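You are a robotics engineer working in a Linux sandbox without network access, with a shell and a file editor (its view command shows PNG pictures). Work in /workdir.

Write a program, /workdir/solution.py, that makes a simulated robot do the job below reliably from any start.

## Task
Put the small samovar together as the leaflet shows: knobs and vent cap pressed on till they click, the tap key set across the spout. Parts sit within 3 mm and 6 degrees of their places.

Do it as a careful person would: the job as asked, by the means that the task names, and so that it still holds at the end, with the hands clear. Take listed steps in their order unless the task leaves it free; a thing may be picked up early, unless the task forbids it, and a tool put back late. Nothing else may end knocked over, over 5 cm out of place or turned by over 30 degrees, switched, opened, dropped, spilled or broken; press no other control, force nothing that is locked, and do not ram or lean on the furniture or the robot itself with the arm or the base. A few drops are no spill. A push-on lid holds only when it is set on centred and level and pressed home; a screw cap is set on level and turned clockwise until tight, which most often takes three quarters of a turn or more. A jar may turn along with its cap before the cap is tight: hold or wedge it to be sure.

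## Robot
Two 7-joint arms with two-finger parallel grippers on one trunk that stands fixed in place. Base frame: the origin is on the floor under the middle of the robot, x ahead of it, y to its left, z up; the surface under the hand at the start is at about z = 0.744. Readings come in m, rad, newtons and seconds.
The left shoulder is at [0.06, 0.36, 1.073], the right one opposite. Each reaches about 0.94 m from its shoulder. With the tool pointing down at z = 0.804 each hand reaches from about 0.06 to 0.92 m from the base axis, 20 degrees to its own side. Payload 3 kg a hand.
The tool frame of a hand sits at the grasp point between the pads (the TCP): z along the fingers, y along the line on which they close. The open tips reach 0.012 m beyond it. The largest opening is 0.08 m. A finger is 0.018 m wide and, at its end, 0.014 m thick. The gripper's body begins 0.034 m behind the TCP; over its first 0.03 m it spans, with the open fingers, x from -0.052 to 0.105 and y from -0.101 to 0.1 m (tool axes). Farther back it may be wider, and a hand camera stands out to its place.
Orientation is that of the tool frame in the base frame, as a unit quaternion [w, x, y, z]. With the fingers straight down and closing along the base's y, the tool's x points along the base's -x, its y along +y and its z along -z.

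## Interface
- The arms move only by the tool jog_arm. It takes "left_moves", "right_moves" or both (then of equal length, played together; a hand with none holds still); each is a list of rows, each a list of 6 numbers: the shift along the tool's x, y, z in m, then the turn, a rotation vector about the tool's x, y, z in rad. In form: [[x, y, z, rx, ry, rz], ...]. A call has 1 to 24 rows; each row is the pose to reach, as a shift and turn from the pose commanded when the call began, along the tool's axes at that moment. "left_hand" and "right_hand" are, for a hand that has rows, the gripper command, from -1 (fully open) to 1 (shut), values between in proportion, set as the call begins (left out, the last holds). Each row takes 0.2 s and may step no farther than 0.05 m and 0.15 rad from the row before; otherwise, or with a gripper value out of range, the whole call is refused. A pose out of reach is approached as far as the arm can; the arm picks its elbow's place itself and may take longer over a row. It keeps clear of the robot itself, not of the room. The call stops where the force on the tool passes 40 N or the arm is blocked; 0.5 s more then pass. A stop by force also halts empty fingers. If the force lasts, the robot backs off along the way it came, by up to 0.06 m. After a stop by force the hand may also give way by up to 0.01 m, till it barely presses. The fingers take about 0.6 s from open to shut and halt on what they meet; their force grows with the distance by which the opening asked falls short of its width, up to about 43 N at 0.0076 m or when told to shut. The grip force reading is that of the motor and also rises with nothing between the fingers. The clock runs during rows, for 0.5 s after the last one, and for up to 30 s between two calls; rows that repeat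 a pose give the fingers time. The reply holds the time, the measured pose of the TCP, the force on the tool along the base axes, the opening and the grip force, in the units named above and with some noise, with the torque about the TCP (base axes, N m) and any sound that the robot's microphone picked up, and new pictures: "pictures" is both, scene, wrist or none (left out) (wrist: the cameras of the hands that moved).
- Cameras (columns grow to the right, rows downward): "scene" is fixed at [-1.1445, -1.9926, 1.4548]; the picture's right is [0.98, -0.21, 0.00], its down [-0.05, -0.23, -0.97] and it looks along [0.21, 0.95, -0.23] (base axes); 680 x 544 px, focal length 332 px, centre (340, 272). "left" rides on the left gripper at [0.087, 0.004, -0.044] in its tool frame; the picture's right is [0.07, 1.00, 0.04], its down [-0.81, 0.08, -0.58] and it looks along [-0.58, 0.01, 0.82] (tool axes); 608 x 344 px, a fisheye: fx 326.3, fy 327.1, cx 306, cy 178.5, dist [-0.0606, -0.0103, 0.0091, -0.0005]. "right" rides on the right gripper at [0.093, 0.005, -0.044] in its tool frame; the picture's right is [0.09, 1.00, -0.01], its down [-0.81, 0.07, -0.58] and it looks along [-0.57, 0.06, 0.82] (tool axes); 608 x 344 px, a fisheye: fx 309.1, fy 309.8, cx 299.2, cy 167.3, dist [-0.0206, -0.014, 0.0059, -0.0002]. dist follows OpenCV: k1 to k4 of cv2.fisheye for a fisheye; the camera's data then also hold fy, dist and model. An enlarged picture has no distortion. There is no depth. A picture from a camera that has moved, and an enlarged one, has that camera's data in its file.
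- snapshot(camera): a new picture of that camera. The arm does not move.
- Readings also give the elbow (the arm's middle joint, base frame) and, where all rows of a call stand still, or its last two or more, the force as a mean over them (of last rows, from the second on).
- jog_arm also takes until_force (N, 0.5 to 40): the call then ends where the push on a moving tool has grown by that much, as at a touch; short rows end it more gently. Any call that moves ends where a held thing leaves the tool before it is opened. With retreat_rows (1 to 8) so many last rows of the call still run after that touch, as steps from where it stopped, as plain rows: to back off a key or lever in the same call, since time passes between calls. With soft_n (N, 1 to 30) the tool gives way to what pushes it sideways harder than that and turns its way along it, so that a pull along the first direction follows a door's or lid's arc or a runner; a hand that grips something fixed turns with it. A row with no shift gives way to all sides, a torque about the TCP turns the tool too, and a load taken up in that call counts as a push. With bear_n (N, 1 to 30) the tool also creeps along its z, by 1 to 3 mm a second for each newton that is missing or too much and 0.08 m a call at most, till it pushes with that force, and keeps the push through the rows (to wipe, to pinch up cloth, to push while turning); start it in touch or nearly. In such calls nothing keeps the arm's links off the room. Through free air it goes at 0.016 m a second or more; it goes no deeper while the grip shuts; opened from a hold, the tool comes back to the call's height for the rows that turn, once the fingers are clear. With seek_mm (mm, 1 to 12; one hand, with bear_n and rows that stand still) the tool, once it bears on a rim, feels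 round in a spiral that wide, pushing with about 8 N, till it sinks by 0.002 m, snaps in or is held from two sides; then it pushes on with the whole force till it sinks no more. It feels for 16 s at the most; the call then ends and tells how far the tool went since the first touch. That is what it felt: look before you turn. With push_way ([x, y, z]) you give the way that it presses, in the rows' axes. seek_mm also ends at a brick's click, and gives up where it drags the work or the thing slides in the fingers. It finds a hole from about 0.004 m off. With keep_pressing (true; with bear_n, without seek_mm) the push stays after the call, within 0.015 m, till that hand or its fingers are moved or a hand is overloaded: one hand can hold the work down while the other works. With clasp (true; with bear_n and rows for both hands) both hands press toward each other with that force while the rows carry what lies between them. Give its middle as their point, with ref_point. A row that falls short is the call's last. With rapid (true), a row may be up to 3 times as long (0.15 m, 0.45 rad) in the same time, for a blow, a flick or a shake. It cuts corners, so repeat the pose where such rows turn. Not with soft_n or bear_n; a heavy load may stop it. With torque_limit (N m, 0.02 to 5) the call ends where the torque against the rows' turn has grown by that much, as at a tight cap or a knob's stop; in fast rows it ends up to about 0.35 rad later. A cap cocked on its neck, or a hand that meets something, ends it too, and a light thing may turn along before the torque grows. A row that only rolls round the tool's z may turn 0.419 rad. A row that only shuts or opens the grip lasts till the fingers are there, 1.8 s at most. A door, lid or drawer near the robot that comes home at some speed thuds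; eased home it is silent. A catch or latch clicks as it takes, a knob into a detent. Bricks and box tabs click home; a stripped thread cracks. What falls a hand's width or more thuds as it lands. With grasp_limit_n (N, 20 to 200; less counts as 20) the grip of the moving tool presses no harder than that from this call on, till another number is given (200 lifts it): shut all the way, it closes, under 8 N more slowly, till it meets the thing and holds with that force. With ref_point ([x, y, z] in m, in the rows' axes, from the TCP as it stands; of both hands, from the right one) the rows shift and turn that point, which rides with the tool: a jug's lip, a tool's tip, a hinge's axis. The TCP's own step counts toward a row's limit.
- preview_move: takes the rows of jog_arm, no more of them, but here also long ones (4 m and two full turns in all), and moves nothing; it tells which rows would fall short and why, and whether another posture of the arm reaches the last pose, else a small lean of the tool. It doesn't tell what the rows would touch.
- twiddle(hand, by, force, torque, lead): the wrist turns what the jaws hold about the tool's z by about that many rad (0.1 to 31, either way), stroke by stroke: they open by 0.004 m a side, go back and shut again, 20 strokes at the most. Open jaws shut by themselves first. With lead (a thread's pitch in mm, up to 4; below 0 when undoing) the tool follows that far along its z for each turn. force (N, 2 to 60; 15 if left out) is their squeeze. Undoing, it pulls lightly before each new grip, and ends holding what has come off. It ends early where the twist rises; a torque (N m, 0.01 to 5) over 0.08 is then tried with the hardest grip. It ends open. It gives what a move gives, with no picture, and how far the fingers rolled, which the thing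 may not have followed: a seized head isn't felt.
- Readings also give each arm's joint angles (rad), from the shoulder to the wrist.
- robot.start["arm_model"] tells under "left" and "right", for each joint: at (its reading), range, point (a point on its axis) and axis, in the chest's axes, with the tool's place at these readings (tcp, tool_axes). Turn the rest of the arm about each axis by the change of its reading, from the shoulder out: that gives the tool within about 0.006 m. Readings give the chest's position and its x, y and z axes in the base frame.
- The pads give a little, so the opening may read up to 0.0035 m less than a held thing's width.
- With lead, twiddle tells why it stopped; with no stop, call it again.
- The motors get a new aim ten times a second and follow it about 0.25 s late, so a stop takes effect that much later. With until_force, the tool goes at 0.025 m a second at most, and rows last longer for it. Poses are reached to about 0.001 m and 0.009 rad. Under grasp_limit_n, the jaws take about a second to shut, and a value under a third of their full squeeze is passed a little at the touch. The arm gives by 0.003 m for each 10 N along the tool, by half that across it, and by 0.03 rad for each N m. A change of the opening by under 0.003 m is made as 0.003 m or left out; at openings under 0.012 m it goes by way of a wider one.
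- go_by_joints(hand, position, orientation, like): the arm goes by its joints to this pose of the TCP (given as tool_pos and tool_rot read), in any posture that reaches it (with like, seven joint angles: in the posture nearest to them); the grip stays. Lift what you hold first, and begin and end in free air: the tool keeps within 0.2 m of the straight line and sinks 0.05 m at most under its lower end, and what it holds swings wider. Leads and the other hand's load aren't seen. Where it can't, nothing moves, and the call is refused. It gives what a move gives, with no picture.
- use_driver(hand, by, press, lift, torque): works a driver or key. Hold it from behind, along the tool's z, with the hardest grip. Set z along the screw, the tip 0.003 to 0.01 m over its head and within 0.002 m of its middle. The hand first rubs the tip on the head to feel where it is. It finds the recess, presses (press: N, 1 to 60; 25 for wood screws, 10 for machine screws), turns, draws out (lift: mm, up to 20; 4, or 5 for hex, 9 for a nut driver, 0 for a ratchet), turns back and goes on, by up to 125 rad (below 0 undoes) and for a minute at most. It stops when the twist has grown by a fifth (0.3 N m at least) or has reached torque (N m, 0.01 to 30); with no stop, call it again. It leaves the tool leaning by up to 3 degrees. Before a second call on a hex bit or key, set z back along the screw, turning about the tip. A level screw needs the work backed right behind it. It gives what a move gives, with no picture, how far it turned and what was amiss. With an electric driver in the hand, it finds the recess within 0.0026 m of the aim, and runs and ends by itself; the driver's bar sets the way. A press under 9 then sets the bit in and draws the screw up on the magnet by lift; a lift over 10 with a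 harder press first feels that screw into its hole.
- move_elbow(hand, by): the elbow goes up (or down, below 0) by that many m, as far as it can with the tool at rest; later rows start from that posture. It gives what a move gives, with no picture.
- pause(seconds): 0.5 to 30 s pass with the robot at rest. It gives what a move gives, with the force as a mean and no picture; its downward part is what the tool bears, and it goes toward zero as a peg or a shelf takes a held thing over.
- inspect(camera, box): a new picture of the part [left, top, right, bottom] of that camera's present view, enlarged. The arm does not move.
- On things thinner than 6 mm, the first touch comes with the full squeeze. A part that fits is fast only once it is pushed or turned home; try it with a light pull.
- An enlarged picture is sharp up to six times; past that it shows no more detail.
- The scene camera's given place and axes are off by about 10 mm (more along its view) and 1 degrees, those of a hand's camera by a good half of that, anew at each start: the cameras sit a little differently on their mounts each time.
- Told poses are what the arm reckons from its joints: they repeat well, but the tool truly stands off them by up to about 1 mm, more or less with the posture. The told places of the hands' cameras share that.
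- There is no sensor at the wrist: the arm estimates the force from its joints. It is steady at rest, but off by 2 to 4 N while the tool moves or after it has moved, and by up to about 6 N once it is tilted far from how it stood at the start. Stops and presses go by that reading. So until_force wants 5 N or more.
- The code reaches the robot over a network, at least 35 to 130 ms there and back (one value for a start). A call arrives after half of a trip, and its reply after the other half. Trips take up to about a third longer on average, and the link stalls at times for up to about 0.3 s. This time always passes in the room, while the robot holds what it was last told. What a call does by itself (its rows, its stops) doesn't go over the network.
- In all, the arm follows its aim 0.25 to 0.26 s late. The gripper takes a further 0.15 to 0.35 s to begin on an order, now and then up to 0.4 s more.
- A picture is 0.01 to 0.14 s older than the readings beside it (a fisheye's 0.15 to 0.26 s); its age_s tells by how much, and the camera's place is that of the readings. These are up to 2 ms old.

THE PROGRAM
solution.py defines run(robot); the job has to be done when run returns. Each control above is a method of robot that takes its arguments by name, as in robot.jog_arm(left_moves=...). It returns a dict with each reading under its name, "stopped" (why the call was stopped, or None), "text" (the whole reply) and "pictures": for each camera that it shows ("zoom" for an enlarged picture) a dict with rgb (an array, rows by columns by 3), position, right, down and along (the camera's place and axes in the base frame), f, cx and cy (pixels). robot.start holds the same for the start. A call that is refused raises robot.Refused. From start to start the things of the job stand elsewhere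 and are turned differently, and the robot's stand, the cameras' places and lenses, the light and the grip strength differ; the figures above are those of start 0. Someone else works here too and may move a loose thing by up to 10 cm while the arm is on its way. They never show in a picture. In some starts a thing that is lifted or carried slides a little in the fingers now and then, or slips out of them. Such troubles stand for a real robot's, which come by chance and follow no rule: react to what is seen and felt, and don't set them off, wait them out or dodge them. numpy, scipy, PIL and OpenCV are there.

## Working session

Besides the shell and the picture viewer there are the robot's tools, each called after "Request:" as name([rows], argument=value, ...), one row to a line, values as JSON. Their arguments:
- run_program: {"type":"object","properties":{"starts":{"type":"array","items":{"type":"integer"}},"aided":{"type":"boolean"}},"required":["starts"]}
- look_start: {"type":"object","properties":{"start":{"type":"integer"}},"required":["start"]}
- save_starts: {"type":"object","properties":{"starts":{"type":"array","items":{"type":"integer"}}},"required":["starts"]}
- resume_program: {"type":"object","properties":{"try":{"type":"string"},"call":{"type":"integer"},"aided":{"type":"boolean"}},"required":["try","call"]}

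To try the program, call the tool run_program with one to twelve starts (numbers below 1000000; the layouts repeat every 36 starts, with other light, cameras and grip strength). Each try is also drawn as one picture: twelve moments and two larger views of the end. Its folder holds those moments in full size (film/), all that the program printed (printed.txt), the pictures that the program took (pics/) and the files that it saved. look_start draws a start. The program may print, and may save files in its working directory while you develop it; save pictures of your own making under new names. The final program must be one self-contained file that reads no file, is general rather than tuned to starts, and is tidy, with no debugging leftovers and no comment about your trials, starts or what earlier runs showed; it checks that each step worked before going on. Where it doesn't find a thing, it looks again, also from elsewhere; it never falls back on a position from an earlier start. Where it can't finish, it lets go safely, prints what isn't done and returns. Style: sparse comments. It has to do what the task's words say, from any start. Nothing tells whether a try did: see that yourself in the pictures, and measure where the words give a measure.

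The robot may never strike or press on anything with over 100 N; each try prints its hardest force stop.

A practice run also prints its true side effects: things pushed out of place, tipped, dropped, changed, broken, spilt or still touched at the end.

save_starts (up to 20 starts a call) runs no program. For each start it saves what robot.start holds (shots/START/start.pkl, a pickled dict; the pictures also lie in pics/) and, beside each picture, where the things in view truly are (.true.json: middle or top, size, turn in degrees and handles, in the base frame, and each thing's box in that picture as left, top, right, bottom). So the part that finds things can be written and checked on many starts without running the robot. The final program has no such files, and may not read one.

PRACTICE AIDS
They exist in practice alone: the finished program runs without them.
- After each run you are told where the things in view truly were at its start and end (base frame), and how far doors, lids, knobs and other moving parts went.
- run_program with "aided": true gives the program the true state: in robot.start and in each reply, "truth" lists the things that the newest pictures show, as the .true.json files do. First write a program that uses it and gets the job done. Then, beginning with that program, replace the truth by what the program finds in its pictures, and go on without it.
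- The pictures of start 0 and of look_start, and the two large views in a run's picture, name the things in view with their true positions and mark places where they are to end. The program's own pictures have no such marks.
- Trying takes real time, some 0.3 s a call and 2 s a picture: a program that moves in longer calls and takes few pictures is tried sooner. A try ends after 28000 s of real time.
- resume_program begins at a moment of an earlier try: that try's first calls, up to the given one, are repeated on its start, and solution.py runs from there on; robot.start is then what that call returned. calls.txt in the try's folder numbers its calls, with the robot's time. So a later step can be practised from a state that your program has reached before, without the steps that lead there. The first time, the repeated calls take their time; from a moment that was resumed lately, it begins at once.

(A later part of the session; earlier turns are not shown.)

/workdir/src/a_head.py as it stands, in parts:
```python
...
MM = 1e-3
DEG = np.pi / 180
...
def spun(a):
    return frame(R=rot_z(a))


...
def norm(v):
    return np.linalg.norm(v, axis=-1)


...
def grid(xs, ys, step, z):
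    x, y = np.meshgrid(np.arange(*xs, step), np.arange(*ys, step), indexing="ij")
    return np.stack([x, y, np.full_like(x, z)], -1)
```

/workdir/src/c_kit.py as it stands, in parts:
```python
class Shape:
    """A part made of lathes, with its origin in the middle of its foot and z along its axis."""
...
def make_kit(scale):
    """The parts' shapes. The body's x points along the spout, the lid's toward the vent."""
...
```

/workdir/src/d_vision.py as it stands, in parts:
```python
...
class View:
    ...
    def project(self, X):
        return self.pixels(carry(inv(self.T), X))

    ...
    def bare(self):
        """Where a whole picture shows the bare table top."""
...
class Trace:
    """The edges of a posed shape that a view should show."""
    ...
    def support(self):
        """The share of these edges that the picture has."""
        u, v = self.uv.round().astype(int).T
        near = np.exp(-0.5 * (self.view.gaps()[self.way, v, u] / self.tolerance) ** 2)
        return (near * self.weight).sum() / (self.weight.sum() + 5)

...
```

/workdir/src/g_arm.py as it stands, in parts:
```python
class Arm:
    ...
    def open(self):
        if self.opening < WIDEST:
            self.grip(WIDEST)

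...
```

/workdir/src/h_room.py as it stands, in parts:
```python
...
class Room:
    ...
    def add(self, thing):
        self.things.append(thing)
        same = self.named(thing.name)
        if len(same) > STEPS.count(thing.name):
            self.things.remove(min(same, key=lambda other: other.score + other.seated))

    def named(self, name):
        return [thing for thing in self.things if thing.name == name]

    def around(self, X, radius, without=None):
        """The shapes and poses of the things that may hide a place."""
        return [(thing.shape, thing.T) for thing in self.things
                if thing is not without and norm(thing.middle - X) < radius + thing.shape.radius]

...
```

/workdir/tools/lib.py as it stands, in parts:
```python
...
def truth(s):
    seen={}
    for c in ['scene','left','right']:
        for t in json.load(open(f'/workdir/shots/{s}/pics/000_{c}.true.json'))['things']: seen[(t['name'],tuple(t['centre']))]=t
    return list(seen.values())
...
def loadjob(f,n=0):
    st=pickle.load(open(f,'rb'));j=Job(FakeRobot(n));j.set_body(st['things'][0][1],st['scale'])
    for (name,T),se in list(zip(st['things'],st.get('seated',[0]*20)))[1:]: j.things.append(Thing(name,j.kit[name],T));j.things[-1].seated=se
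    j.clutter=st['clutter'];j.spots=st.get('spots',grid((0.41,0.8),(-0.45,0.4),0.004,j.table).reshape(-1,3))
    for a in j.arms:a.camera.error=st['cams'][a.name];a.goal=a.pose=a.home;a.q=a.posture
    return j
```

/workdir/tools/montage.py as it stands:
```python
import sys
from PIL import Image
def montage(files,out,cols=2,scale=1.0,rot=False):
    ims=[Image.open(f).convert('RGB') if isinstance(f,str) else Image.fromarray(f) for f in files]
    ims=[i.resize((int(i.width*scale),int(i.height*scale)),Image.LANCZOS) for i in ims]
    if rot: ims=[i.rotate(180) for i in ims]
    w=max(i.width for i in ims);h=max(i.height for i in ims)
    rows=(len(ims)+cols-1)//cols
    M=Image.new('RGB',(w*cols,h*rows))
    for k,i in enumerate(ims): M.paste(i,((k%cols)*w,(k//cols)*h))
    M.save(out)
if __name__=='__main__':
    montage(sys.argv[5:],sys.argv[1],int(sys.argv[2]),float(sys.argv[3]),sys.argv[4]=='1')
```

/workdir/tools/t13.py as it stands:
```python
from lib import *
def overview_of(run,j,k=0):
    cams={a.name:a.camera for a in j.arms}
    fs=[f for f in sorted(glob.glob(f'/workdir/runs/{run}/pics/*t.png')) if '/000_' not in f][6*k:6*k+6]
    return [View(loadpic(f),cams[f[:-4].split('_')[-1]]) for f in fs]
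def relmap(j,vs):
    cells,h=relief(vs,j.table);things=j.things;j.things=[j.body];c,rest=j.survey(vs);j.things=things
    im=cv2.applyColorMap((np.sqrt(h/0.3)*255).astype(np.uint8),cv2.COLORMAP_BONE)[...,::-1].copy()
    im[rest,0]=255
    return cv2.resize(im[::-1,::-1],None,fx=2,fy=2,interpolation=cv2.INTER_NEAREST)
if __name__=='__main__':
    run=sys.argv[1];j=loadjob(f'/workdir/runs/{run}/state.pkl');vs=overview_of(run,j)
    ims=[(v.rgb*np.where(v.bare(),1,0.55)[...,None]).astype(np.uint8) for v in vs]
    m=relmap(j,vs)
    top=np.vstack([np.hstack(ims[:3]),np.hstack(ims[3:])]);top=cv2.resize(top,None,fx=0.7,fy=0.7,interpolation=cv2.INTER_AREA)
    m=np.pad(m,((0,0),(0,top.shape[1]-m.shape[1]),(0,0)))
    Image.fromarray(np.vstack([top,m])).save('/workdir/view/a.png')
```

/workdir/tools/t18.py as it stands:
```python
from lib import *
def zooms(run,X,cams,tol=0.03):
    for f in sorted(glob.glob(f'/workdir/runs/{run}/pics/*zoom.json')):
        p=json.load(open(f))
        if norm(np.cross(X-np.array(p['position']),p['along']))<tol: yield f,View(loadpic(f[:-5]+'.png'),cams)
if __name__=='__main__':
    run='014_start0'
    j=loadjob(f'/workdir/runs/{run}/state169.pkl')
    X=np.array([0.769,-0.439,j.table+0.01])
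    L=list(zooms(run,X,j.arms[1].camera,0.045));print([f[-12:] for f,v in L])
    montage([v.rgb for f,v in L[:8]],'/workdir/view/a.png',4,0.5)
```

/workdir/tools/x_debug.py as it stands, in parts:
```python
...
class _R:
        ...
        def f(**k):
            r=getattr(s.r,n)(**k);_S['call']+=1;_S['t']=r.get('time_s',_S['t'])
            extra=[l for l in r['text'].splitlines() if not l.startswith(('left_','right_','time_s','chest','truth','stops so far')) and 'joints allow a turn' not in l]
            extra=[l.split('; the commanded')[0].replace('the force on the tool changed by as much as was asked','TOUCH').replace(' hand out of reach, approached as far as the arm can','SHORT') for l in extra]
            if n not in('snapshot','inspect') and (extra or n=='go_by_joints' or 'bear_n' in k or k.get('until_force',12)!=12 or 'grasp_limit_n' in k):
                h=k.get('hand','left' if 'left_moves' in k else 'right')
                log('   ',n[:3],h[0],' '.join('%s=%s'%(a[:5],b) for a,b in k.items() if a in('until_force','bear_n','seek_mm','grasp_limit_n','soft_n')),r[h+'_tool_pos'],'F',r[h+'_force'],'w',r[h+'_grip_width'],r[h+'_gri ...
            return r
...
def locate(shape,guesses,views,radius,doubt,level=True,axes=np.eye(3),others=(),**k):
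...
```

View /workdir/view/a.png

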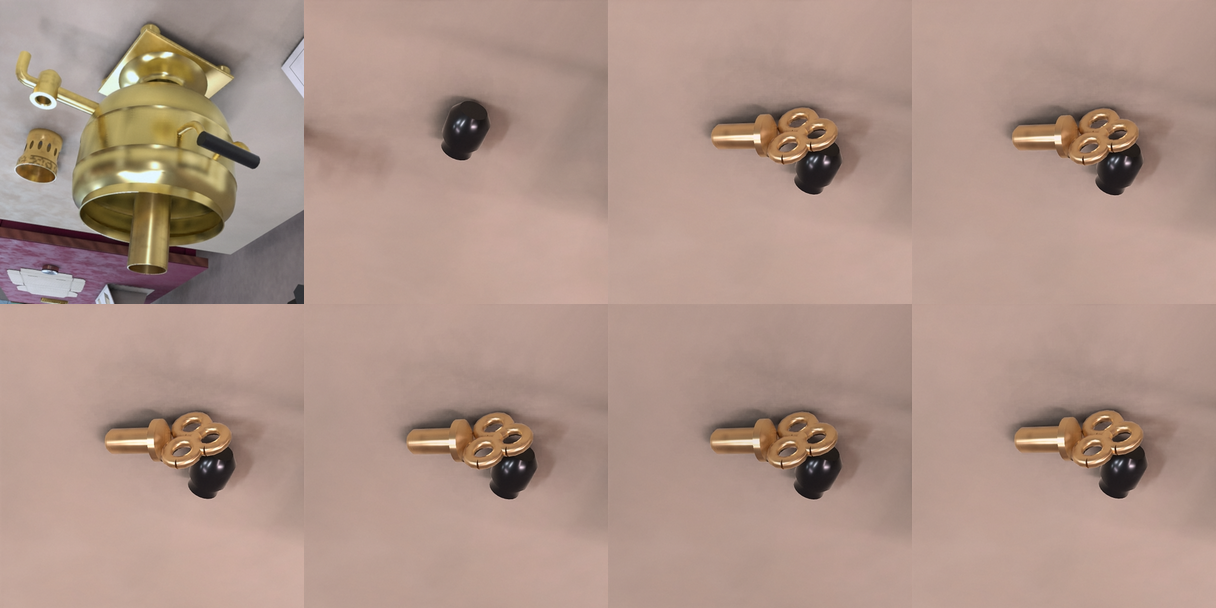

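```bash
cd /workdir && grep -v "go_ " runs/014_start6/log.txt | cut -c1-190 | sed -n 8,125p
```

```text
[82 150s] identify cap 0.90 [ 0.8216 -0.2757  0.7379] tilt 0
[82 150s] take_stock body 1.00 lid 0.80 crown 0.85 damper 0.90 basket 0.83 knob 0.83 knob 0.83 key 0.85 cap 0.90
[82 150s]   plan key [ 0.853  -0.2044  0.7575] -> None None None 1.7s
[82 150s]   plan key [ 0.853  -0.2044  0.7575] -> [ 0.5627 -0.119   0.8053] False right cost 7.3 lean 20/20 0.6s
[86 164s]     jog r grasp=45 [0.7176, -0.2161, 0.945] F [-0.8, 3.7, 1.4] w 0.0334 23.7 
[95 177s]   fit001 follow_body body sup 0.81 d=[ 1.  -0.1  0. ] r=[ 0.   0.  18.2]
[95 177s] shift_body 
[95 177s]   plan key [ 0.853  -0.2044  0.7575] -> [ 0.5633 -0.1308  0.8053] False right cost 8.6 lean 20/20 0.6s
[101 187s]   fit002 pick key sup 0.80 d=[0.2 0.9 0. ] r=[-0.   0.   0.8]
[104 192s]     jog r grasp=45 [0.8521, -0.2046, 0.7662] F [-0.6, 1.9, 0.7] w 0.0312 23.9 
[109 202s]   fit003 look_at_seat body sup 0.74 d=[ 0.4 -0.6  0.1] r=[-0.  0. -0.]
[110 202s]   fit004 look_at_load key sup 0.82 d=[-0.7  0.   0.1] r=[-0.3  0.1 -0.4]
[112 206s]     jog r until=7 [0.5624, -0.1308, 0.8412] F [0.6, 2.3, 1.8] w 0.0312 24.0 stopped in row 11 (right hand): TOUCH
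[116 210s]   fit005 look_at_result key sup 0.83 d=[-0.3  0.2  0.2] r=[-0.   0.2 -0.5]
[116 210s] fit key 
[116 210s]   plan basket [ 0.6316 -0.3567  0.761 ] -> [ 0.6797 -0.1358  0.896 ] False right cost 0.7 lean 10/10 0.9s
[120 216s]   fit006 pick basket sup 0.86 d=[-0.1 -0.3  0. ] r=[-0. -0.  0.]
[123 220s]     jog r grasp=45 [0.6314, -0.3576, 0.795] F [1.8, 1.7, 1.7] w 0.0319 23.7 
[127 227s]   fit007 look_at_seat body sup 0.86 d=[-0.3  0.3  0.2] r=[-0. -0.  0.]
[128 227s]   fit008 look_at_load basket sup 0.88 d=[-0.1 -0.5  0.1] r=[0.3 0.2 0. ]
[133 235s]     jog r until=7 [0.6795, -0.1346, 0.9606] F [-1.6, 0.8, 1.7] w 0.0319 23.7 stopped in row 17 (right hand): TOUCH
[137 239s]   fit009 look_at_result basket sup 0.81 d=[-0.1  0.7  0.5] r=[-0.1  0.2  0. ]
[137 239s] fit basket 
[137 239s]   plan lid [0.7139 0.0782 0.7447] -> [ 0.6794 -0.1355  0.9001] False right cost 1.6 lean 10/10 1.3s
[141 246s]   fit010 pick lid sup 0.78 d=[ 0.5 -0.1  0. ] r=[-0.  -0.  -0.7]
[141 246s] identify lid 0.78 [0.7145 0.0781 0.7447] tilt 0
[144 251s]     jog r grasp=45 [0.7137, 0.0774, 0.7616] F [0.1, 2.0, -0.1] w 0.0429 23.6 
[148 259s]   fit011 look_at_seat body sup 0.83 d=[-0.3 -0.2 -0. ] r=[ 0. -0.  0.]
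[149 259s]   fit012 look_at_load lid sup 0.82 d=[-0.3 -0.   0.1] r=[-0.2 -0.   2.3]
[151 264s]     jog r until=7 [0.6776, -0.1348, 0.9302] F [-3.9, 2.9, -5.2] w 0.0429 24.2 stopped in row 16 (right hand): TOUCH
[155 268s]   fit013 look_at_result lid sup 0.72 d=[-0.6  0.4  0.2] r=[ 0.1  0.1 -1.6]
[155 268s] fit lid 
[155 268s]   plan knob [0.5322 0.0879 0.7393] -> [0.5148 0.116  0.7393] False right cost 0.9 lean 15/15 5.2s
[160 284s]   fit014 pick knob sup 0.86 d=[-0.1 -0.2  0. ] r=[0.  0.  0.5]
[163 288s]     jog r grasp=45 [0.533, 0.0853, 0.746] F [-0.2, 3.7, 1.5] w 0.0171 24.1 
[167 295s]   fit015 look_at_load knob sup 0.83 d=[-0.1  0.4  0.1] r=[ 0.   0.1 -0. ]
[169 299s]     jog r until=7 [0.5013, 0.1158, 0.7457] F [-2.3, 1.4, 2.7] w 0.0171 24.3 
[173 302s] identify knob 0.84 [0.5038 0.1177 0.7393] tilt 90
[173 302s]   plan knob [0.5038 0.1177 0.7393] -> [ 0.6755 -0.1815  0.913 ] False right cost 6.6 lean 25/65 3.2s
[178 318s]   fit016 pick knob sup 0.87 d=[0.2 0.5 0. ] r=[-0.  -0.   0.1]
[181 323s]     jog r grasp=45 [0.4991, 0.1179, 0.7466] F [1.0, 1.6, 1.8] w 0.0167 24.5 
[186 331s]   fit017 look_at_load knob sup 0.90 d=[-0.2 -0.   0.3] r=[-0.1  0.3  0.1]
[191 337s]     jog r until=7 [0.6713, -0.1884, 0.9369] F [0.6, 2.2, 1.1] w 0.0167 23.5 stopped in row 5 (right hand): TOUCH
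[194 339s]   fit018 look_at_load knob sup 0.91 d=[ 0. -0. -0.] r=[-0. -0. -0.]
[198 344s]     jog r until=7 [0.6708, -0.187, 0.9368] F [2.3, 2.3, 1.1] w 0.0167 24.0 stopped in row 5 (right hand): TOUCH
[201 346s]   fit019 look_at_load knob sup 0.92 d=[0. 0. 0.] r=[-0.  0.  0.]
[203 350s]     jog r until=7 [0.6743, -0.1877, 0.936] F [2.1, 2.8, 2.0] w 0.0167 24.6 stopped in row 6 (right hand): TOUCH
[203 350s]   press short 7.7
[207 356s]   pressed False d=[0.5 0.5 4.1] r=[ 0.5 -0.5  0.1] [-0.9  6.  31.8]
[211 360s]   fit020 look_at_result knob sup 0.84 d=[ 2.8 -0.2 -0.8] r=[-0.6  1.6  0. ]
[211 360s]   plan knob [ 0.6786 -0.1816  0.923 ] -> [ 0.6755 -0.1815  0.913 ] False right cost 4.6 lean 9/10 4.1s
[215 369s]   fit021 pick knob sup 0.76 d=[1.  2.3 0. ] r=[ 0.  -0.  -0.1]
[215 369s] identify knob 0.75 [ 0.6799 -0.179   0.9228] tilt 0
[218 375s]     jog r grasp=45 [0.6792, -0.1771, 0.9291] F [1.5, 7.0, 1.5] w 0.0167 24.2 
[222 379s]   fit022 look_at_seat lid sup 0.66 d=[-1.1 -0.6 -0.1] r=[ 0.  -0.   0.4]
[223 379s]   fit023 look_at_load knob sup 0.87 d=[-0.5  0.9  1.6] r=[ 1.8 -3.9 -0.4]
[226 381s]   fit024 look_at_load knob sup 0.88 d=[ 0.1  0.1 -0.1] r=[ 0.1 -0.4  0. ]
[228 384s]     jog r until=7 [0.6756, -0.1813, 0.9359] F [0.4, 1.7, 0.6] w 0.0167 24.0 stopped in row 6 (right hand): TOUCH
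[228 384s]   press short 7.6
[232 391s]   pressed False d=[2.3 0.1 5.7] r=[ 0.2 -0.8 -0.2] [10.   2.3 36.6]
[236 395s]   fit025 look_at_result knob sup 0.35 d=[ 1.5 -1.4  3.1] r=[ 0.7 -0.4 -0. ]
[236 395s] fit FAILED it is not seen on its seat
[240 401s]   fit026 search_seats knob sup 0.45 d=[ 0.4 -0.1  2.6] r=[ 3.1  0.7 -0.3]
[241 401s]   fit027 search_seats knob sup 0.26 d=[-1.1  1.2 -2.1] r=[-0.1 -0.4 -0. ]
[241 401s] search_seats knob False
[266 440s]   fit028 follow_body body sup 0.77 d=[-1.3  0.4  0. ] r=[-0.   0.  12.6]
[275 454s] identify knob 0.63 [ 0.5937 -0.4235  0.7393] tilt 90
[279 463s] identify knob 0.66 [0.3589 0.492  0.7393] tilt 90
[279 463s] take_stock body 1.00 lid 1.00 crown 0.85 damper 0.90 basket 1.00 knob 0.83 key 1.00 cap 0.90 knob 0.66
[279 463s]   plan knob [ 0.5289 -0.0607  0.7393] -> [0.5094 0.1254 0.7393] True right cost 4.1 lean 30/30 6.8s
[284 484s]   fit029 pick knob sup 0.89 d=[-0.5  0.1 -0. ] r=[-0.   0.   0.4]
[287 488s]     jog r grasp=45 [0.5233, -0.0597, 0.746] F [-0.6, -1.4, 1.2] w 0.0236 23.2 
[292 497s]     jog r until=7 [0.499, 0.1165, 0.7458] F [0.3, 1.1, 3.0] w 0.0236 24.4 
[296 501s] identify knob 0.85 [0.5062 0.1153 0.7393] tilt 90
[296 501s]   plan knob [0.5062 0.1153 0.7393] -> [0.5148 0.116  0.7393] False right cost 0.5 lean 15/15 5.2s
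[300 514s]   fit030 pick knob sup 0.83 d=[-0.  -0.7 -0. ] r=[-0.   0.  -0.2]
[303 518s]     jog r grasp=45 [0.5046, 0.1124, 0.7452] F [-1.3, 1.9, 2.1] w 0.0167 23.8 
[307 524s]   fit031 look_at_load knob sup 0.73 d=[ 0.2  0.1 -0.9] r=[-0.  -0.   0.1]
[309 527s]     jog r until=7 [0.5007, 0.1163, 0.7453] F [-2.2, 0.3, 3.6] w 0.0167 24.0 stopped in row 8 (right hand): TOUCH
[313 531s] identify knob 0.83 [0.5031 0.1164 0.7393] tilt 90
[313 531s]   plan knob [0.5031 0.1164 0.7393] -> [ 0.6739 -0.1818  0.9129] False right cost 6.7 lean 25/65 3.8s
[318 548s]   fit032 pick knob sup 0.87 d=[ 0.8  0.3 -0. ] r=[ 0.  -0.  -0.2]
[321 552s]     jog r grasp=45 [0.4993, 0.1168, 0.7461] F [0.5, 1.5, 1.2] w 0.0167 23.9 
[328 565s]   fit033 look_at_load knob sup 0.31 d=[-1.8 -4.1  0.4] r=[-14.6   9.2  -0. ]
[331 568s]     jog r  [0.6722, -0.1897, 0.9445] F [2.1, 4.7, 4.8] w 0.0171 24.1 stopped in row 1 (right hand): the force on the tool passed its limit at 43 N (the readings are from after the
[333 570s]     jog r until=7 [0.6716, -0.1889, 0.9445] F [2.9, 1.0, 3.8] w 0.0167 24.0 stopped in row 3 (right hand): TOUCH
[336 572s]   fit034 look_at_load knob sup 0.63 d=[-2.2 -5.3  5.6] r=[-8.8  4.7 -0.1]
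[339 575s]   fit035 look_at_load knob sup 0.27 d=[-2.8 -2.1  1.8] r=[-0.5  2.3  0.5]
[341 577s]     jog r  [0.6716, -0.1815, 0.9391] F [-4.3, 5.3, 24.8] w 0.0167 23.1 heard: snap
[344 580s]     jog r until=7 [0.672, -0.1816, 0.9313] F [1.8, 5.3, 1.4] w 0.0167 24.0 stopped in row 3 (right hand): TOUCH
[344 580s]   press short 9.0
[345 581s]   pressed True d=[0.4 2.4 9. ] r=[-0.2 -0.3  0.1] [1.3 5.3 2. ]
[347 584s] fit knob 
[347 584s]   plan knob [0.3589 0.492  0.7393] -> [0.5094 0.1066 0.7393] True left cost 3.6 lean 15/15 3.4s
[348 594s]     jog r until=15 [0.6459, -0.2263, 1.0907] F [3.5, 3.2, -3.9] w 0.027 0.0 
[349 595s]     jog r until=15 [0.6458, -0.2263, 1.0905] F [3.6, 3.1, -3.9] w 0.027 0.0 
[350 598s]     jog r until=15 [0.5861, -0.2257, 1.0903] F [2.4, 1.7, 1.1] w 0.027 0.1 
[355 609s]   fit036 pick knob sup 0.46 d=[-11.6   1.8  -0. ] r=[ 0. -0. -5.]
[355 609s] fit FAILED it is no longer where it was
[360 621s]   fit037 search_seats knob sup 0.15 d=[-0.5  2.   6.3] r=[-1.  -0.9  0.1]
[360 621s] search_seats knob False
[385 662s]   fit038 follow_body body sup 0.78 d=[ 0.2 -0.4  0. ] r=[ 0.  0. 12.]
[389 667s] identify knob 0.60 [ 0.5939 -0.4247  0.7393] tilt 90
[401 695s] take_stock body 1.00 lid 1.00 crown 0.85 damper 0.90 basket 1.00 key 1.00 cap 0.90 knob 1.00 knob 0.60
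[410 713s]   plan knob [ 0.5939 -0.4247  0.7393] -> None None None 1.9s
[410 713s]   plan knob [ 0.5939 -0.4247  0.7393] -> None None None 1.9s
[410 713s]   plan knob [ 0.5939 -0.4247  0.7393] -> None None None 1.8s
[410 713s]   plan knob [ 0.5939 -0.4247  0.7393] -> None None None 1.9s
[410 713s]   plan knob [ 0.5939 -0.4247  0.7393] -> None None None 1.8s
[410 713s]   plan knob [ 0.5939 -0.4247  0.7393] -> None None None 1.9s
[410 713s]   plan knob [ 0.5939 -0.4247  0.7393] -> None None None 1.7s
[410 713s]   plan knob [ 0.5939 -0.4247  0.7393] -> None None None 1.8s
[410 713s]   plan knob [ 0.5939 -0.4247  0.7393] -> None None None 1.8s
[410 713s]   plan knob [ 0.5939 -0.4247  0.7393] -> None None None 1.8s
[410 713s]   plan knob [ 0.5939 -0.4247  0.7393] -> None None None 2.0s
[410 713s]   plan knob [ 0.5939 -0.4247  0.7393] -> None None None 1.9s
[410 713s]   plan knob [ 0.5939 -0.4247  0.7393] -> None None None 1.8s
[410 713s]   plan knob [ 0.5939 -0.4247  0.7393] -> None None None 1.9s
```

```bash
cd /workdir/runs/014_start6 && python ../../tools/montage.py /workdir/view/a.png 3 0.75 1 fit010.jpg fit012.jpg fit013.jpg fit020.jpg fit022.jpg fit025.jpg
```

```text
(no output)
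```

View /workdir/view/a.png

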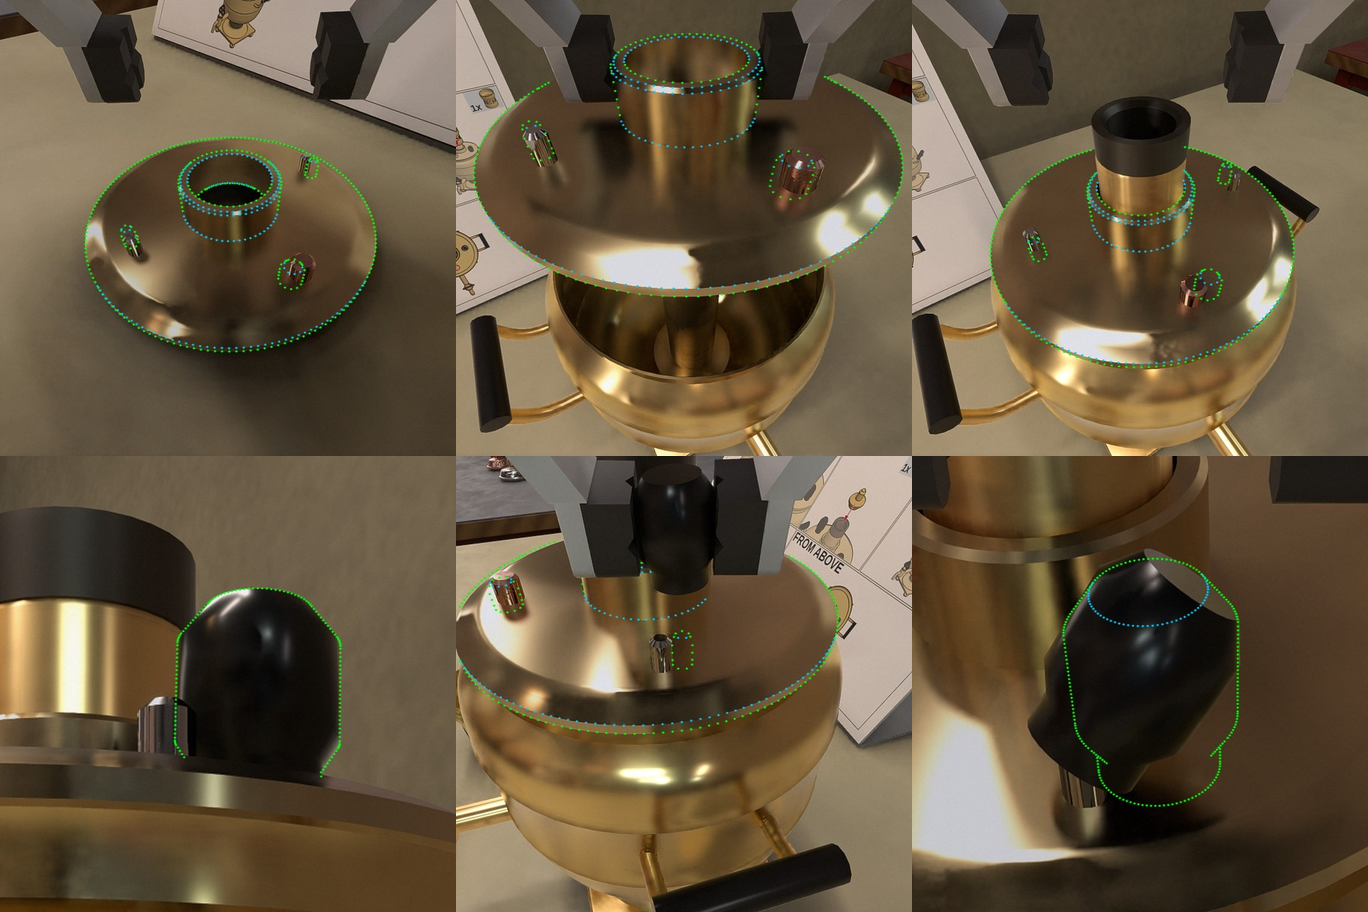

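```bash
cd /workdir && grep -h -A3 "press short" runs/01[1-4]*/log.txt | grep "press" | cut -c1-110; grep -h -B1 "left the tool" runs/*/log.txt | cut -c1-150; grep -v "go_ " runs/014_start2/log.txt | grep -n "identify\|FAILED\|left the\|plan" | cut -c1-150 | sed -n 9,40p
```

```text
[206 380s]   press short 1.9
[210 385s]   pressed True d=[0.  0.1 0.4] r=[-0.1 -0.7  0.2] [-3.5  1.6 24.8]
[203 350s]   press short 7.7
[207 356s]   pressed False d=[0.5 0.5 4.1] r=[ 0.5 -0.5  0.1] [-0.9  6.  31.8]
[228 384s]   press short 7.6
[232 391s]   pressed False d=[2.3 0.1 5.7] r=[ 0.2 -0.8 -0.2] [10.   2.3 36.6]
[344 580s]   press short 9.0
[345 581s]   pressed True d=[0.4 2.4 9. ] r=[-0.2 -0.3  0.1] [1.3 5.3 2. ]
[217 384s]   press short 0.4
[221 388s]   pressed True d=[ 0.1  0.5 -1.1] r=[-0.1 -0.7  0.1] [ 1.   3.7 18.6]
[316 563s]   press short 2.8
[320 569s]   pressed True d=[-0.  -0.  -1.9] r=[-0.3 -0.  -0.4] [-0.7 -3.5 25.1]
[346 605s]   press short 6.2
[351 612s]   pressed True d=[ 0.9  0.3 -2.4] r=[-0.2 -0.4  0.1] [ 1.5  0.  21.3]
[237 427s]     jog l grasp=45 [0.5706, 0.2639, 0.7775] F [-0.2, -2.5, -1.6] w 0.0416 38.9 
[239 429s]     jog l  [0.5703, 0.2639, 0.8989] F [0.3, -0.5, -0.5] w 0.0 1.7 stopped in row 3 (left hand): the held thing left the tool
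--
[310 560s]     jog l grasp=45 [0.5729, 0.265, 0.7783] F [0.4, -2.6, 0.0] w 0.0416 38.3 
[311 561s]     jog l  [0.5724, 0.2657, 0.8188] F [-0.5, -1.2, -1.3] w 0.0317 0.2 stopped in row 3 (left hand): the held thing left the tool
--
[162 282s]     jog l grasp=45 [0.696, 0.2535, 0.7757] F [1.1, 0.8, 0.2] w 0.0455 28.6 
[164 285s]     jog l  [0.6956, 0.2535, 0.9272] F [0.4, -2.2, -0.2] w 0.0 2.8 stopped in row 4 (left hand): the held thing left the tool
--
[229 382s]     jog l grasp=45 [0.7428, 0.3708, 0.7592] F [0.6, 1.4, 0.5] w 0.0179 29.2 
[232 391s]     jog l  [0.4625, 0.1626, 1.1128] F [1.9, -0.2, -1.0] w 0.0 20.8 heard: thud | stopped in row 10 (left hand): the held thing left the too
--
[91 164s]     jog r grasp=45 [0.7942, -0.4975, 0.7799] F [2.1, -0.2, -0.6] w 0.031 42.8 
[93 167s]     jog r  [0.7677, -0.4389, 0.8831] F [3.9, -1.0, 0.5] w 0.0 32.7 heard: thud | stopped in row 6 (right hand): the held thing left the tool
--
[118 226s] fit FAILED it is not in the fingers
[119 226s]     jog r  [0.5169, -0.0448, 0.8365] F [0.0, 3.2, -1.4] w 0.0 22.6 stopped in row 1 (right hand): the held thing left the tool
--
[235 423s]     jog r grasp=45 [0.6091, -0.1919, 0.7581] F [0.0, 1.0, 1.9] w 0.0178 28.7 
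[237 427s]     jog r  [0.5772, -0.1295, 0.9123] F [0.6, 1.1, 0.4] w 0.0 23.1 heard: thud | stopped in row 10 (right hand): the held thing left the too
10:[88 180s]   plan key [ 0.7146 -0.2324  0.7732] -> [ 0.6484 -0.135   0.8194] False right cost 5.4 lean 10/10 0.4s
18:[106 206s]   plan basket [0.4236 0.0175 0.7766] -> [ 0.7182 -0.0463  0.9072] False left cost 0.7 lean 10/10 1.0s
26:[129 246s]   plan lid [0.6548 0.2198 0.7609] -> [ 0.7177 -0.0463  0.9111] False left cost 0.7 lean 0/0 1.1s
34:[150 278s]   plan knob [ 0.3933 -0.1222  0.7556] -> [ 0.6827 -0.0189  0.9233] False left cost 5.1 lean 25/65 4.2s
36:[155 292s] fit FAILED it is no longer where it was
41:[190 348s] identify knob 0.66 [ 0.5743 -0.3038  0.7556] tilt 90
43:[190 348s]   plan knob [ 0.6093 -0.2587  0.7556] -> [ 0.6824 -0.0186  0.9233] False right cost 5.9 lean 25/65 3.4s
53:[212 388s]   plan knob [ 0.5743 -0.3038  0.7556] -> [ 0.5291 -0.0052  0.7556] True right cost 3.9 lean 30/30 3.9s
55:[216 400s] fit FAILED it is no longer where it was
60:[267 498s] identify knob 0.61 [ 0.7107 -0.0872  0.932 ] tilt 90
61:[270 505s] fit FAILED it is not to be seen
66:[326 606s] fit FAILED it is not to be seen
71:[373 689s] fit FAILED it is not to be seen
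75:[400 735s] identify knob 0.64 [ 0.5745 -0.3032  0.7556] tilt 90
77:[400 735s]   plan knob [ 0.5745 -0.3032  0.7556] -> [ 0.5291 -0.0052  0.7556] True right cost 2.7 lean 15/15 3.9s
79:[404 748s] fit FAILED it is no longer where it was
83:[438 811s] identify knob 0.66 [ 0.5736 -0.3038  0.7556] tilt 90
85:[438 811s]   plan knob [ 0.5736 -0.3038  0.7556] -> [ 0.5291 -0.0052  0.7556] True right cost 2.6 lean 15/15 3.9s
87:[442 825s] fit FAILED it is no longer where it was
92:[502 942s] fit FAILED it is not to be seen
97:[551 1030s] fit FAILED it is not to be seen
101:[594 1111s] identify knob 0.61 [ 0.5739 -0.3036  0.7556] tilt 90
103:[614 1156s]   plan knob [ 0.5739 -0.3036  0.7556] -> [0.5305 0.     0.7556] False right cost 4.8 lean 15/15 2.6s
105:[618 1165s] fit FAILED it is no longer where it was
110:[670 1263s] fit FAILED it is not to be seen
```

```bash
cd /workdir/tools && cat > t19.py <<'E'
from t13 import *
from t18 import zooms
run='014_start2'
j=loadjob(f'/workdir/runs/{run}/state190.pkl');vs=overview_of(run,j,1)
ims=[]
for v in vs:
    im=(v.rgb*np.where(v.bare(),1,0.6)[...,None]).astype(np.uint8)
    for X,c in (((0.307,-0.084,j.table+0.009),(255,0,0)),((0.574,-0.304,j.table+0.009),(0,0,255))):
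        cv2.circle(im,tuple(v.project(np.array(X)).round().astype(int).tolist()),12,c,1)
    for y in np.arange(-0.7,0.7,0.05):
        for x in(0.25,0.32):cv2.circle(im,tuple(v.project(np.array((x,y,j.table))).round().astype(int).tolist()),1,(0,255,0),-1)
    ims.append(im)
L=list(zooms(run,np.array((0.574,-0.304,j.table+0.009)),j.arms[1].camera,0.03));print([f[-14:] for f,v in L])
ims+=[cv2.resize(v.rgb,(344,344)) for f,v in L[-2:]]
montage(ims,'/workdir/view/a.png',2,1,True)
E
python t19.py
```

```text
['/092_zoom.json', '/093_zoom.json', '/222_zoom.json', '/223_zoom.json', '/252_zoom.json', '/447_zoom.json', '/451_zoom.json', '/486_zoom.json', '/487_zoom.json', '/491_zoom.json', '/674_zoom.json']
```

View /workdir/view/a.png

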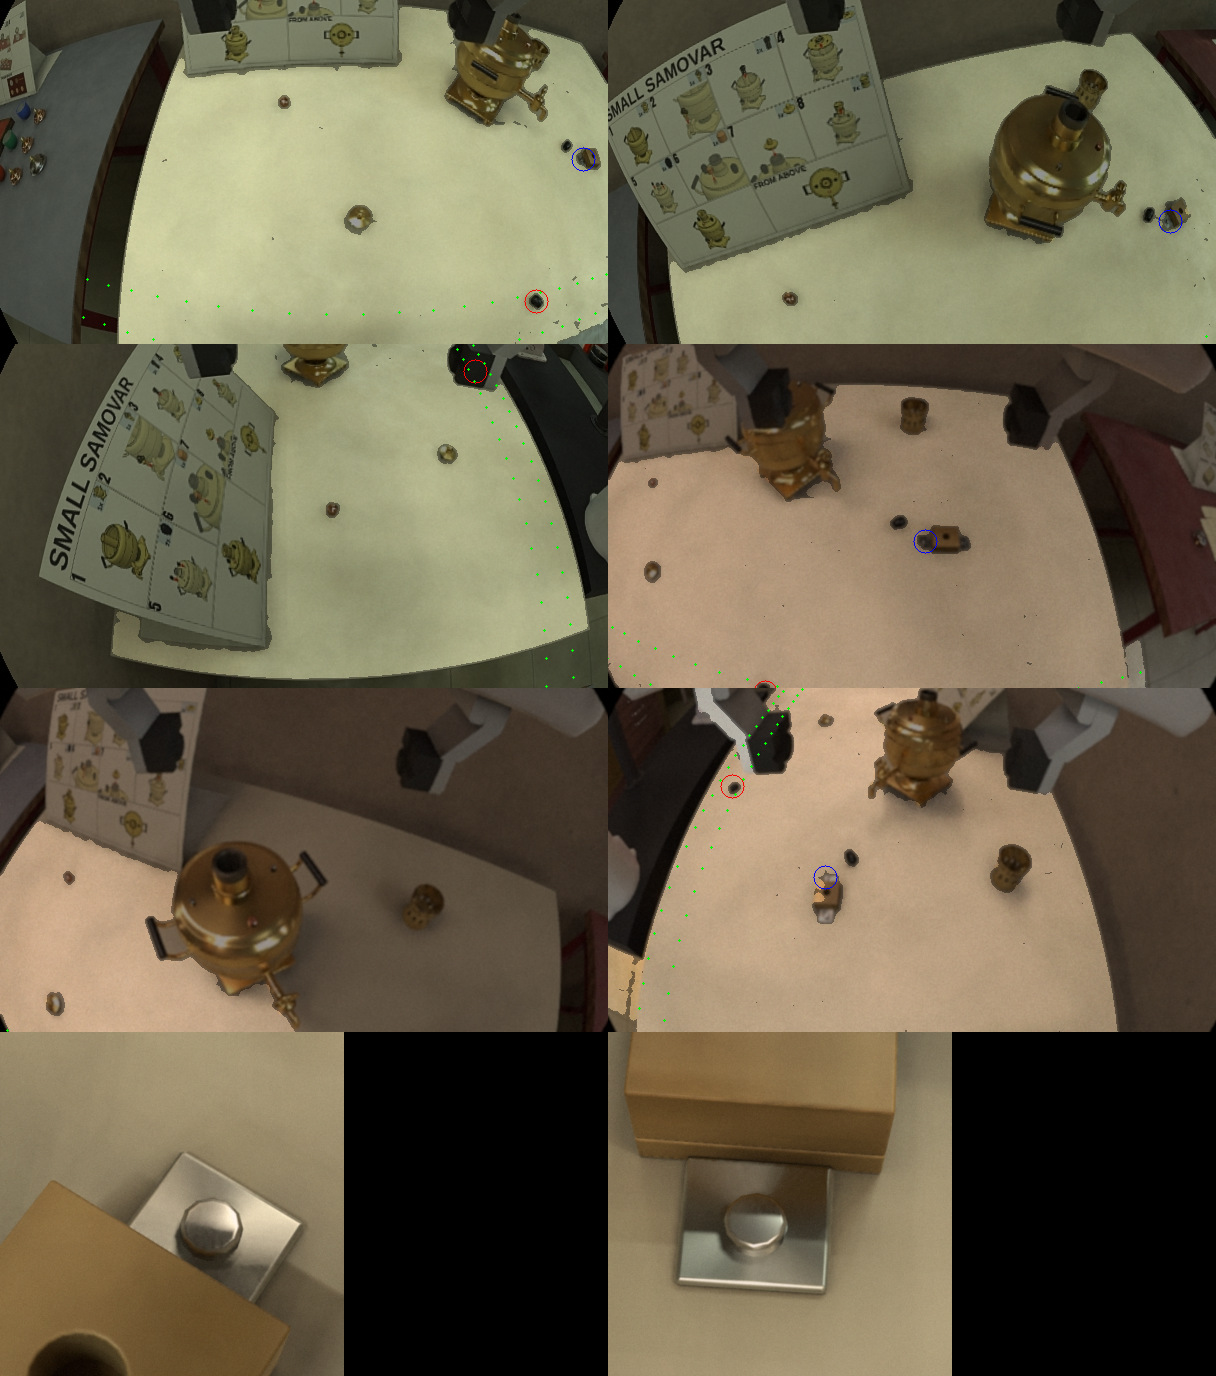

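```bash
cd /workdir/tools && ls ../shots | tr '\n' ' ' && python - <<'E'
from lib import *
import collections
for s in sorted(map(int,os.listdir('/workdir/shots'))):
    if s>11: continue
    L=[t for t in truth(s) if 0.1<t['centre'][0]<1.2 and abs(t['centre'][1])<0.7]
    print(s,[ (t['name'][:9],round(t['centre'][0],2),round(t['centre'][1],2)) for t in L])
E
```

```text
0 1 10 11 2 3 36 37 38 39 4 40 41 5 6 7 72 73 74 8 9 0 [('trefoil t', 0.8, -0.5), ('charcoal ', 0.57, -0.0), ('samovar l', 0.77, -0.01), ('chimney d', 0.54, -0.2), ('pierced c', 0.61, -0.41), ('black lid', 0.55, -0.25), ('black lid', 0.79, -0.42), ('copper ve', 0.5, -0.34), ('samovar b', 0.73, -0.23), ('small sam', 1.0, -0.01)]
1 [('trefoil t', 0.63, -0.16), ('charcoal ', 0.48, 0.07), ('samovar l', 0.64, 0.42), ('chimney d', 0.49, 0.33), ('pierced c', 0.76, -0.31), ('black lid', 0.75, -0.12), ('black lid', 0.51, -0.17), ('copper ve', 0.72, 0.26), ('samovar b', 0.72, 0.04)]
2 [('trefoil t', 0.71, -0.23), ('charcoal ', 0.42, 0.02), ('samovar l', 0.65, 0.22), ('chimney d', 0.46, 0.2), ('pierced c', 0.87, -0.28), ('black lid', 0.61, -0.26), ('black lid', 0.39, -0.12), ('copper ve', 0.68, 0.33), ('samovar b', 0.7, -0.07)]
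3 [('trefoil t', 0.65, -0.3), ('charcoal ', 0.46, -0.05), ('samovar l', 0.69, 0.28), ('chimney d', 0.88, -0.1), ('pierced c', 0.61, 0.2), ('black lid', 0.7, -0.32), ('black lid', 0.6, 0.32), ('copper ve', 0.49, 0.3), ('samovar b', 0.66, -0.13)]
4 [('trefoil t', 0.88, -0.18), ('charcoal ', 0.47, 0.2), ('samovar l', 0.52, 0.37), ('chimney d', 0.7, -0.26), ('pierced c', 0.56, -0.14), ('black lid', 0.61, 0.45), ('black lid', 0.44, 0.15), ('copper ve', 0.43, -0.18), ('samovar b', 0.63, 0.12)]
5 [('trefoil t', 0.71, -0.19), ('charcoal ', 0.62, -0.19), ('samovar l', 0.58, 0.2), ('chimney d', 0.72, 0.3), ('pierced c', 0.54, 0.06), ('black lid', 0.57, -0.31), ('black lid', 0.67, -0.1), ('copper ve', 0.76, 0.21), ('samovar b', 0.71, 0.02)]
6 [('trefoil t', 0.85, -0.2), ('charcoal ', 0.63, -0.36), ('samovar l', 0.71, 0.08), ('chimney d', 0.45, -0.14), ('pierced c', 0.58, 0.01), ('black lid', 0.53, -0.06), ('black lid', 0.53, 0.09), ('samovar b', 0.68, -0.21)]
7 [('trefoil t', 0.68, -0.32), ('charcoal ', 0.43, 0.32), ('samovar l', 0.71, 0.31), ('chimney d', 0.68, 0.47), ('pierced c', 0.81, -0.13), ('black lid', 0.6, -0.22), ('black lid', 0.67, -0.13), ('copper ve', 0.52, 0.11), ('samovar b', 0.73, 0.1)]
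8 [('trefoil t', 0.79, -0.19), ('charcoal ', 0.52, -0.04), ('samovar l', 0.7, 0.25), ('chimney d', 0.53, 0.17), ('pierced c', 0.88, -0.24), ('black lid', 0.74, 0.38), ('black lid', 0.61, -0.19), ('copper ve', 0.55, -0.22), ('samovar b', 0.66, 0.04)]
9 [('trefoil t', 0.47, -0.24), ('charcoal ', 0.52, 0.02), ('samovar l', 0.67, 0.26), ('chimney d', 0.6, 0.14), ('pierced c', 0.82, -0.38), ('black lid', 0.77, -0.19), ('black lid', 0.55, 0.32), ('copper ve', 0.49, -0.07), ('samovar b', 0.75, -0.01)]
10 [('trefoil t', 0.68, -0.26), ('charcoal ', 0.64, 0.1), ('samovar l', 0.71, 0.26), ('chimney d', 0.5, -0.08), ('pierced c', 0.8, -0.34), ('black lid', 0.59, 0.05), ('black lid', 0.76, 0.08), ('copper ve', 0.47, -0.0), ('samovar b', 0.65, -0.09)]
11 [('trefoil t', 0.76, -0.27), ('charcoal ', 0.83, -0.34), ('samovar l', 0.62, 0.28), ('chimney d', 0.67, -0.31), ('pierced c', 0.48, 0.16), ('black lid', 0.67, 0.11), ('black lid', 0.47, 0.08), ('copper ve', 0.55, -0.06), ('samovar b', 0.66, -0.06)]
```

```bash
cd /workdir/tools && cat ../runs/014_start6/pics/$(ls ../runs/014_start6/pics | grep zoom.json | head -1); echo; ls ../runs; cat > t20.py <<'E'
from lib import *
from t18 import zooms
out=[]
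for d in sorted(glob.glob('/workdir/runs/01[1-4]_*')):
    run=d.split('/')[-1]
    if not os.path.exists(d+'/end.pkl') or not os.path.exists(d+'/state.pkl'):continue
    done=set()
    for st in('state.pkl','end.pkl'):
        j=loadjob(d+'/'+st)
        if not j.named('lid'):continue
        lid=j.named('lid')[0]
        if abs(lid.T).max()>5:
            j=loadjob(d+'/state279.pkl');lid=j.named('lid')[0]
        n=0
        for f,v in zooms(run,lid.middle,j.arms[0].camera,0.06):
            if f in done or norm(v.eye-lid.middle)>0.45 or n>7:continue
            best=None
            for a in j.arms:
                v.camera=a.camera
                T,s=locate(lid.shape,[lid.T],[v],5*MM,(3,3,.3,.01,.01,.01),others=j.around(lid.middle,0.05,lid))
                if not best or s>best[0]:best=(s,T,a.camera)
            if best[0]>0.6:
                v.camera=best[2];v._gaps=None;v._pull={};done.add(f);n+=1
                out.append((run,f[-12:-5],v,best[1],lid.shape.scale,[(t.name,t.T) for t in j.things if t is not lid and t.name in('body','basket')]));print(run,st,f[-13:-5],round(best[0],2),end=' | ',flush=True)
pickle.dump(out,open('lids.pkl','wb'))
E
time python t20.py | wc -w
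```

```text
{"position": [0.6249, -0.5107, 1.0216], "right": [-0.9546, 0.2971, 0.0193], "down": [0.1656, 0.4764, 0.8634], "along": [0.2473, 0.8275, -0.504], "f": 688.7, "cx": 306.6, "cy": 303.5, "age_s": 0.227}
002_start0
004_start0
005_start0
006_start0
007_start0
008_start0
008_start1
008_start10
008_start11
008_start2
008_start3
008_start4
008_start5
008_start6
008_start7
008_start8
008_start9
009_start0
009_start3
009_start6
010_start0
011_start1
012_start1
013_start1
013_start2
013_start8
014_start0
014_start2
014_start6
014_start8
305
real	0m32.502s
user	0m30.975s
sys	0m1.664s
```

```bash
cd /workdir/tools && cat > t21.py <<'E'
from lib import *
import matplotlib;matplotlib.use('Agg');import matplotlib.pyplot as plt
D=pickle.load(open('lids.pkl','rb'));print(len(D))
fig,ax=plt.subplots(8,8,figsize=(16,12));ax=ax.ravel()
for k,(run,f,v,T,sc,oth) in enumerate(D[:64]):
    kit=make_kit(sc);lid=kit['lid'];others=[(kit[n],P) for n,P in oth if norm(P[:2,3]-T[:2,3])<0.03]
    pins=Shape(lid.lathes[1:],sc);trunk=Shape(lid.lathes[:1],sc)
    A=np.arange(-20,20.1,0.5);t=time.time()
    tr=[Trace(pins,T@spun(a*DEG),v,others+[(trunk,T)],600) for a in A]
    s=[x.support() for x in tr]
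    ax[k].plot(A,s);ax[k].set_title(f'{k} {run[-6:]} {f[:3]} {time.time()-t:.1f}s',fontsize=9);ax[k].set_ylim(0,1);ax[k].grid()
plt.tight_layout();plt.savefig('/workdir/view/a.png',dpi=80)
E
python t21.py
```

```text
Traceback (most recent call last):
  File "/workdir/tools/t21.py", line 2, in <module>
    import matplotlib;matplotlib.use('Agg');import matplotlib.pyplot as plt
    ^^^^^^^^^^^^^^^^^
ModuleNotFoundError: No module named 'matplotlib'
```

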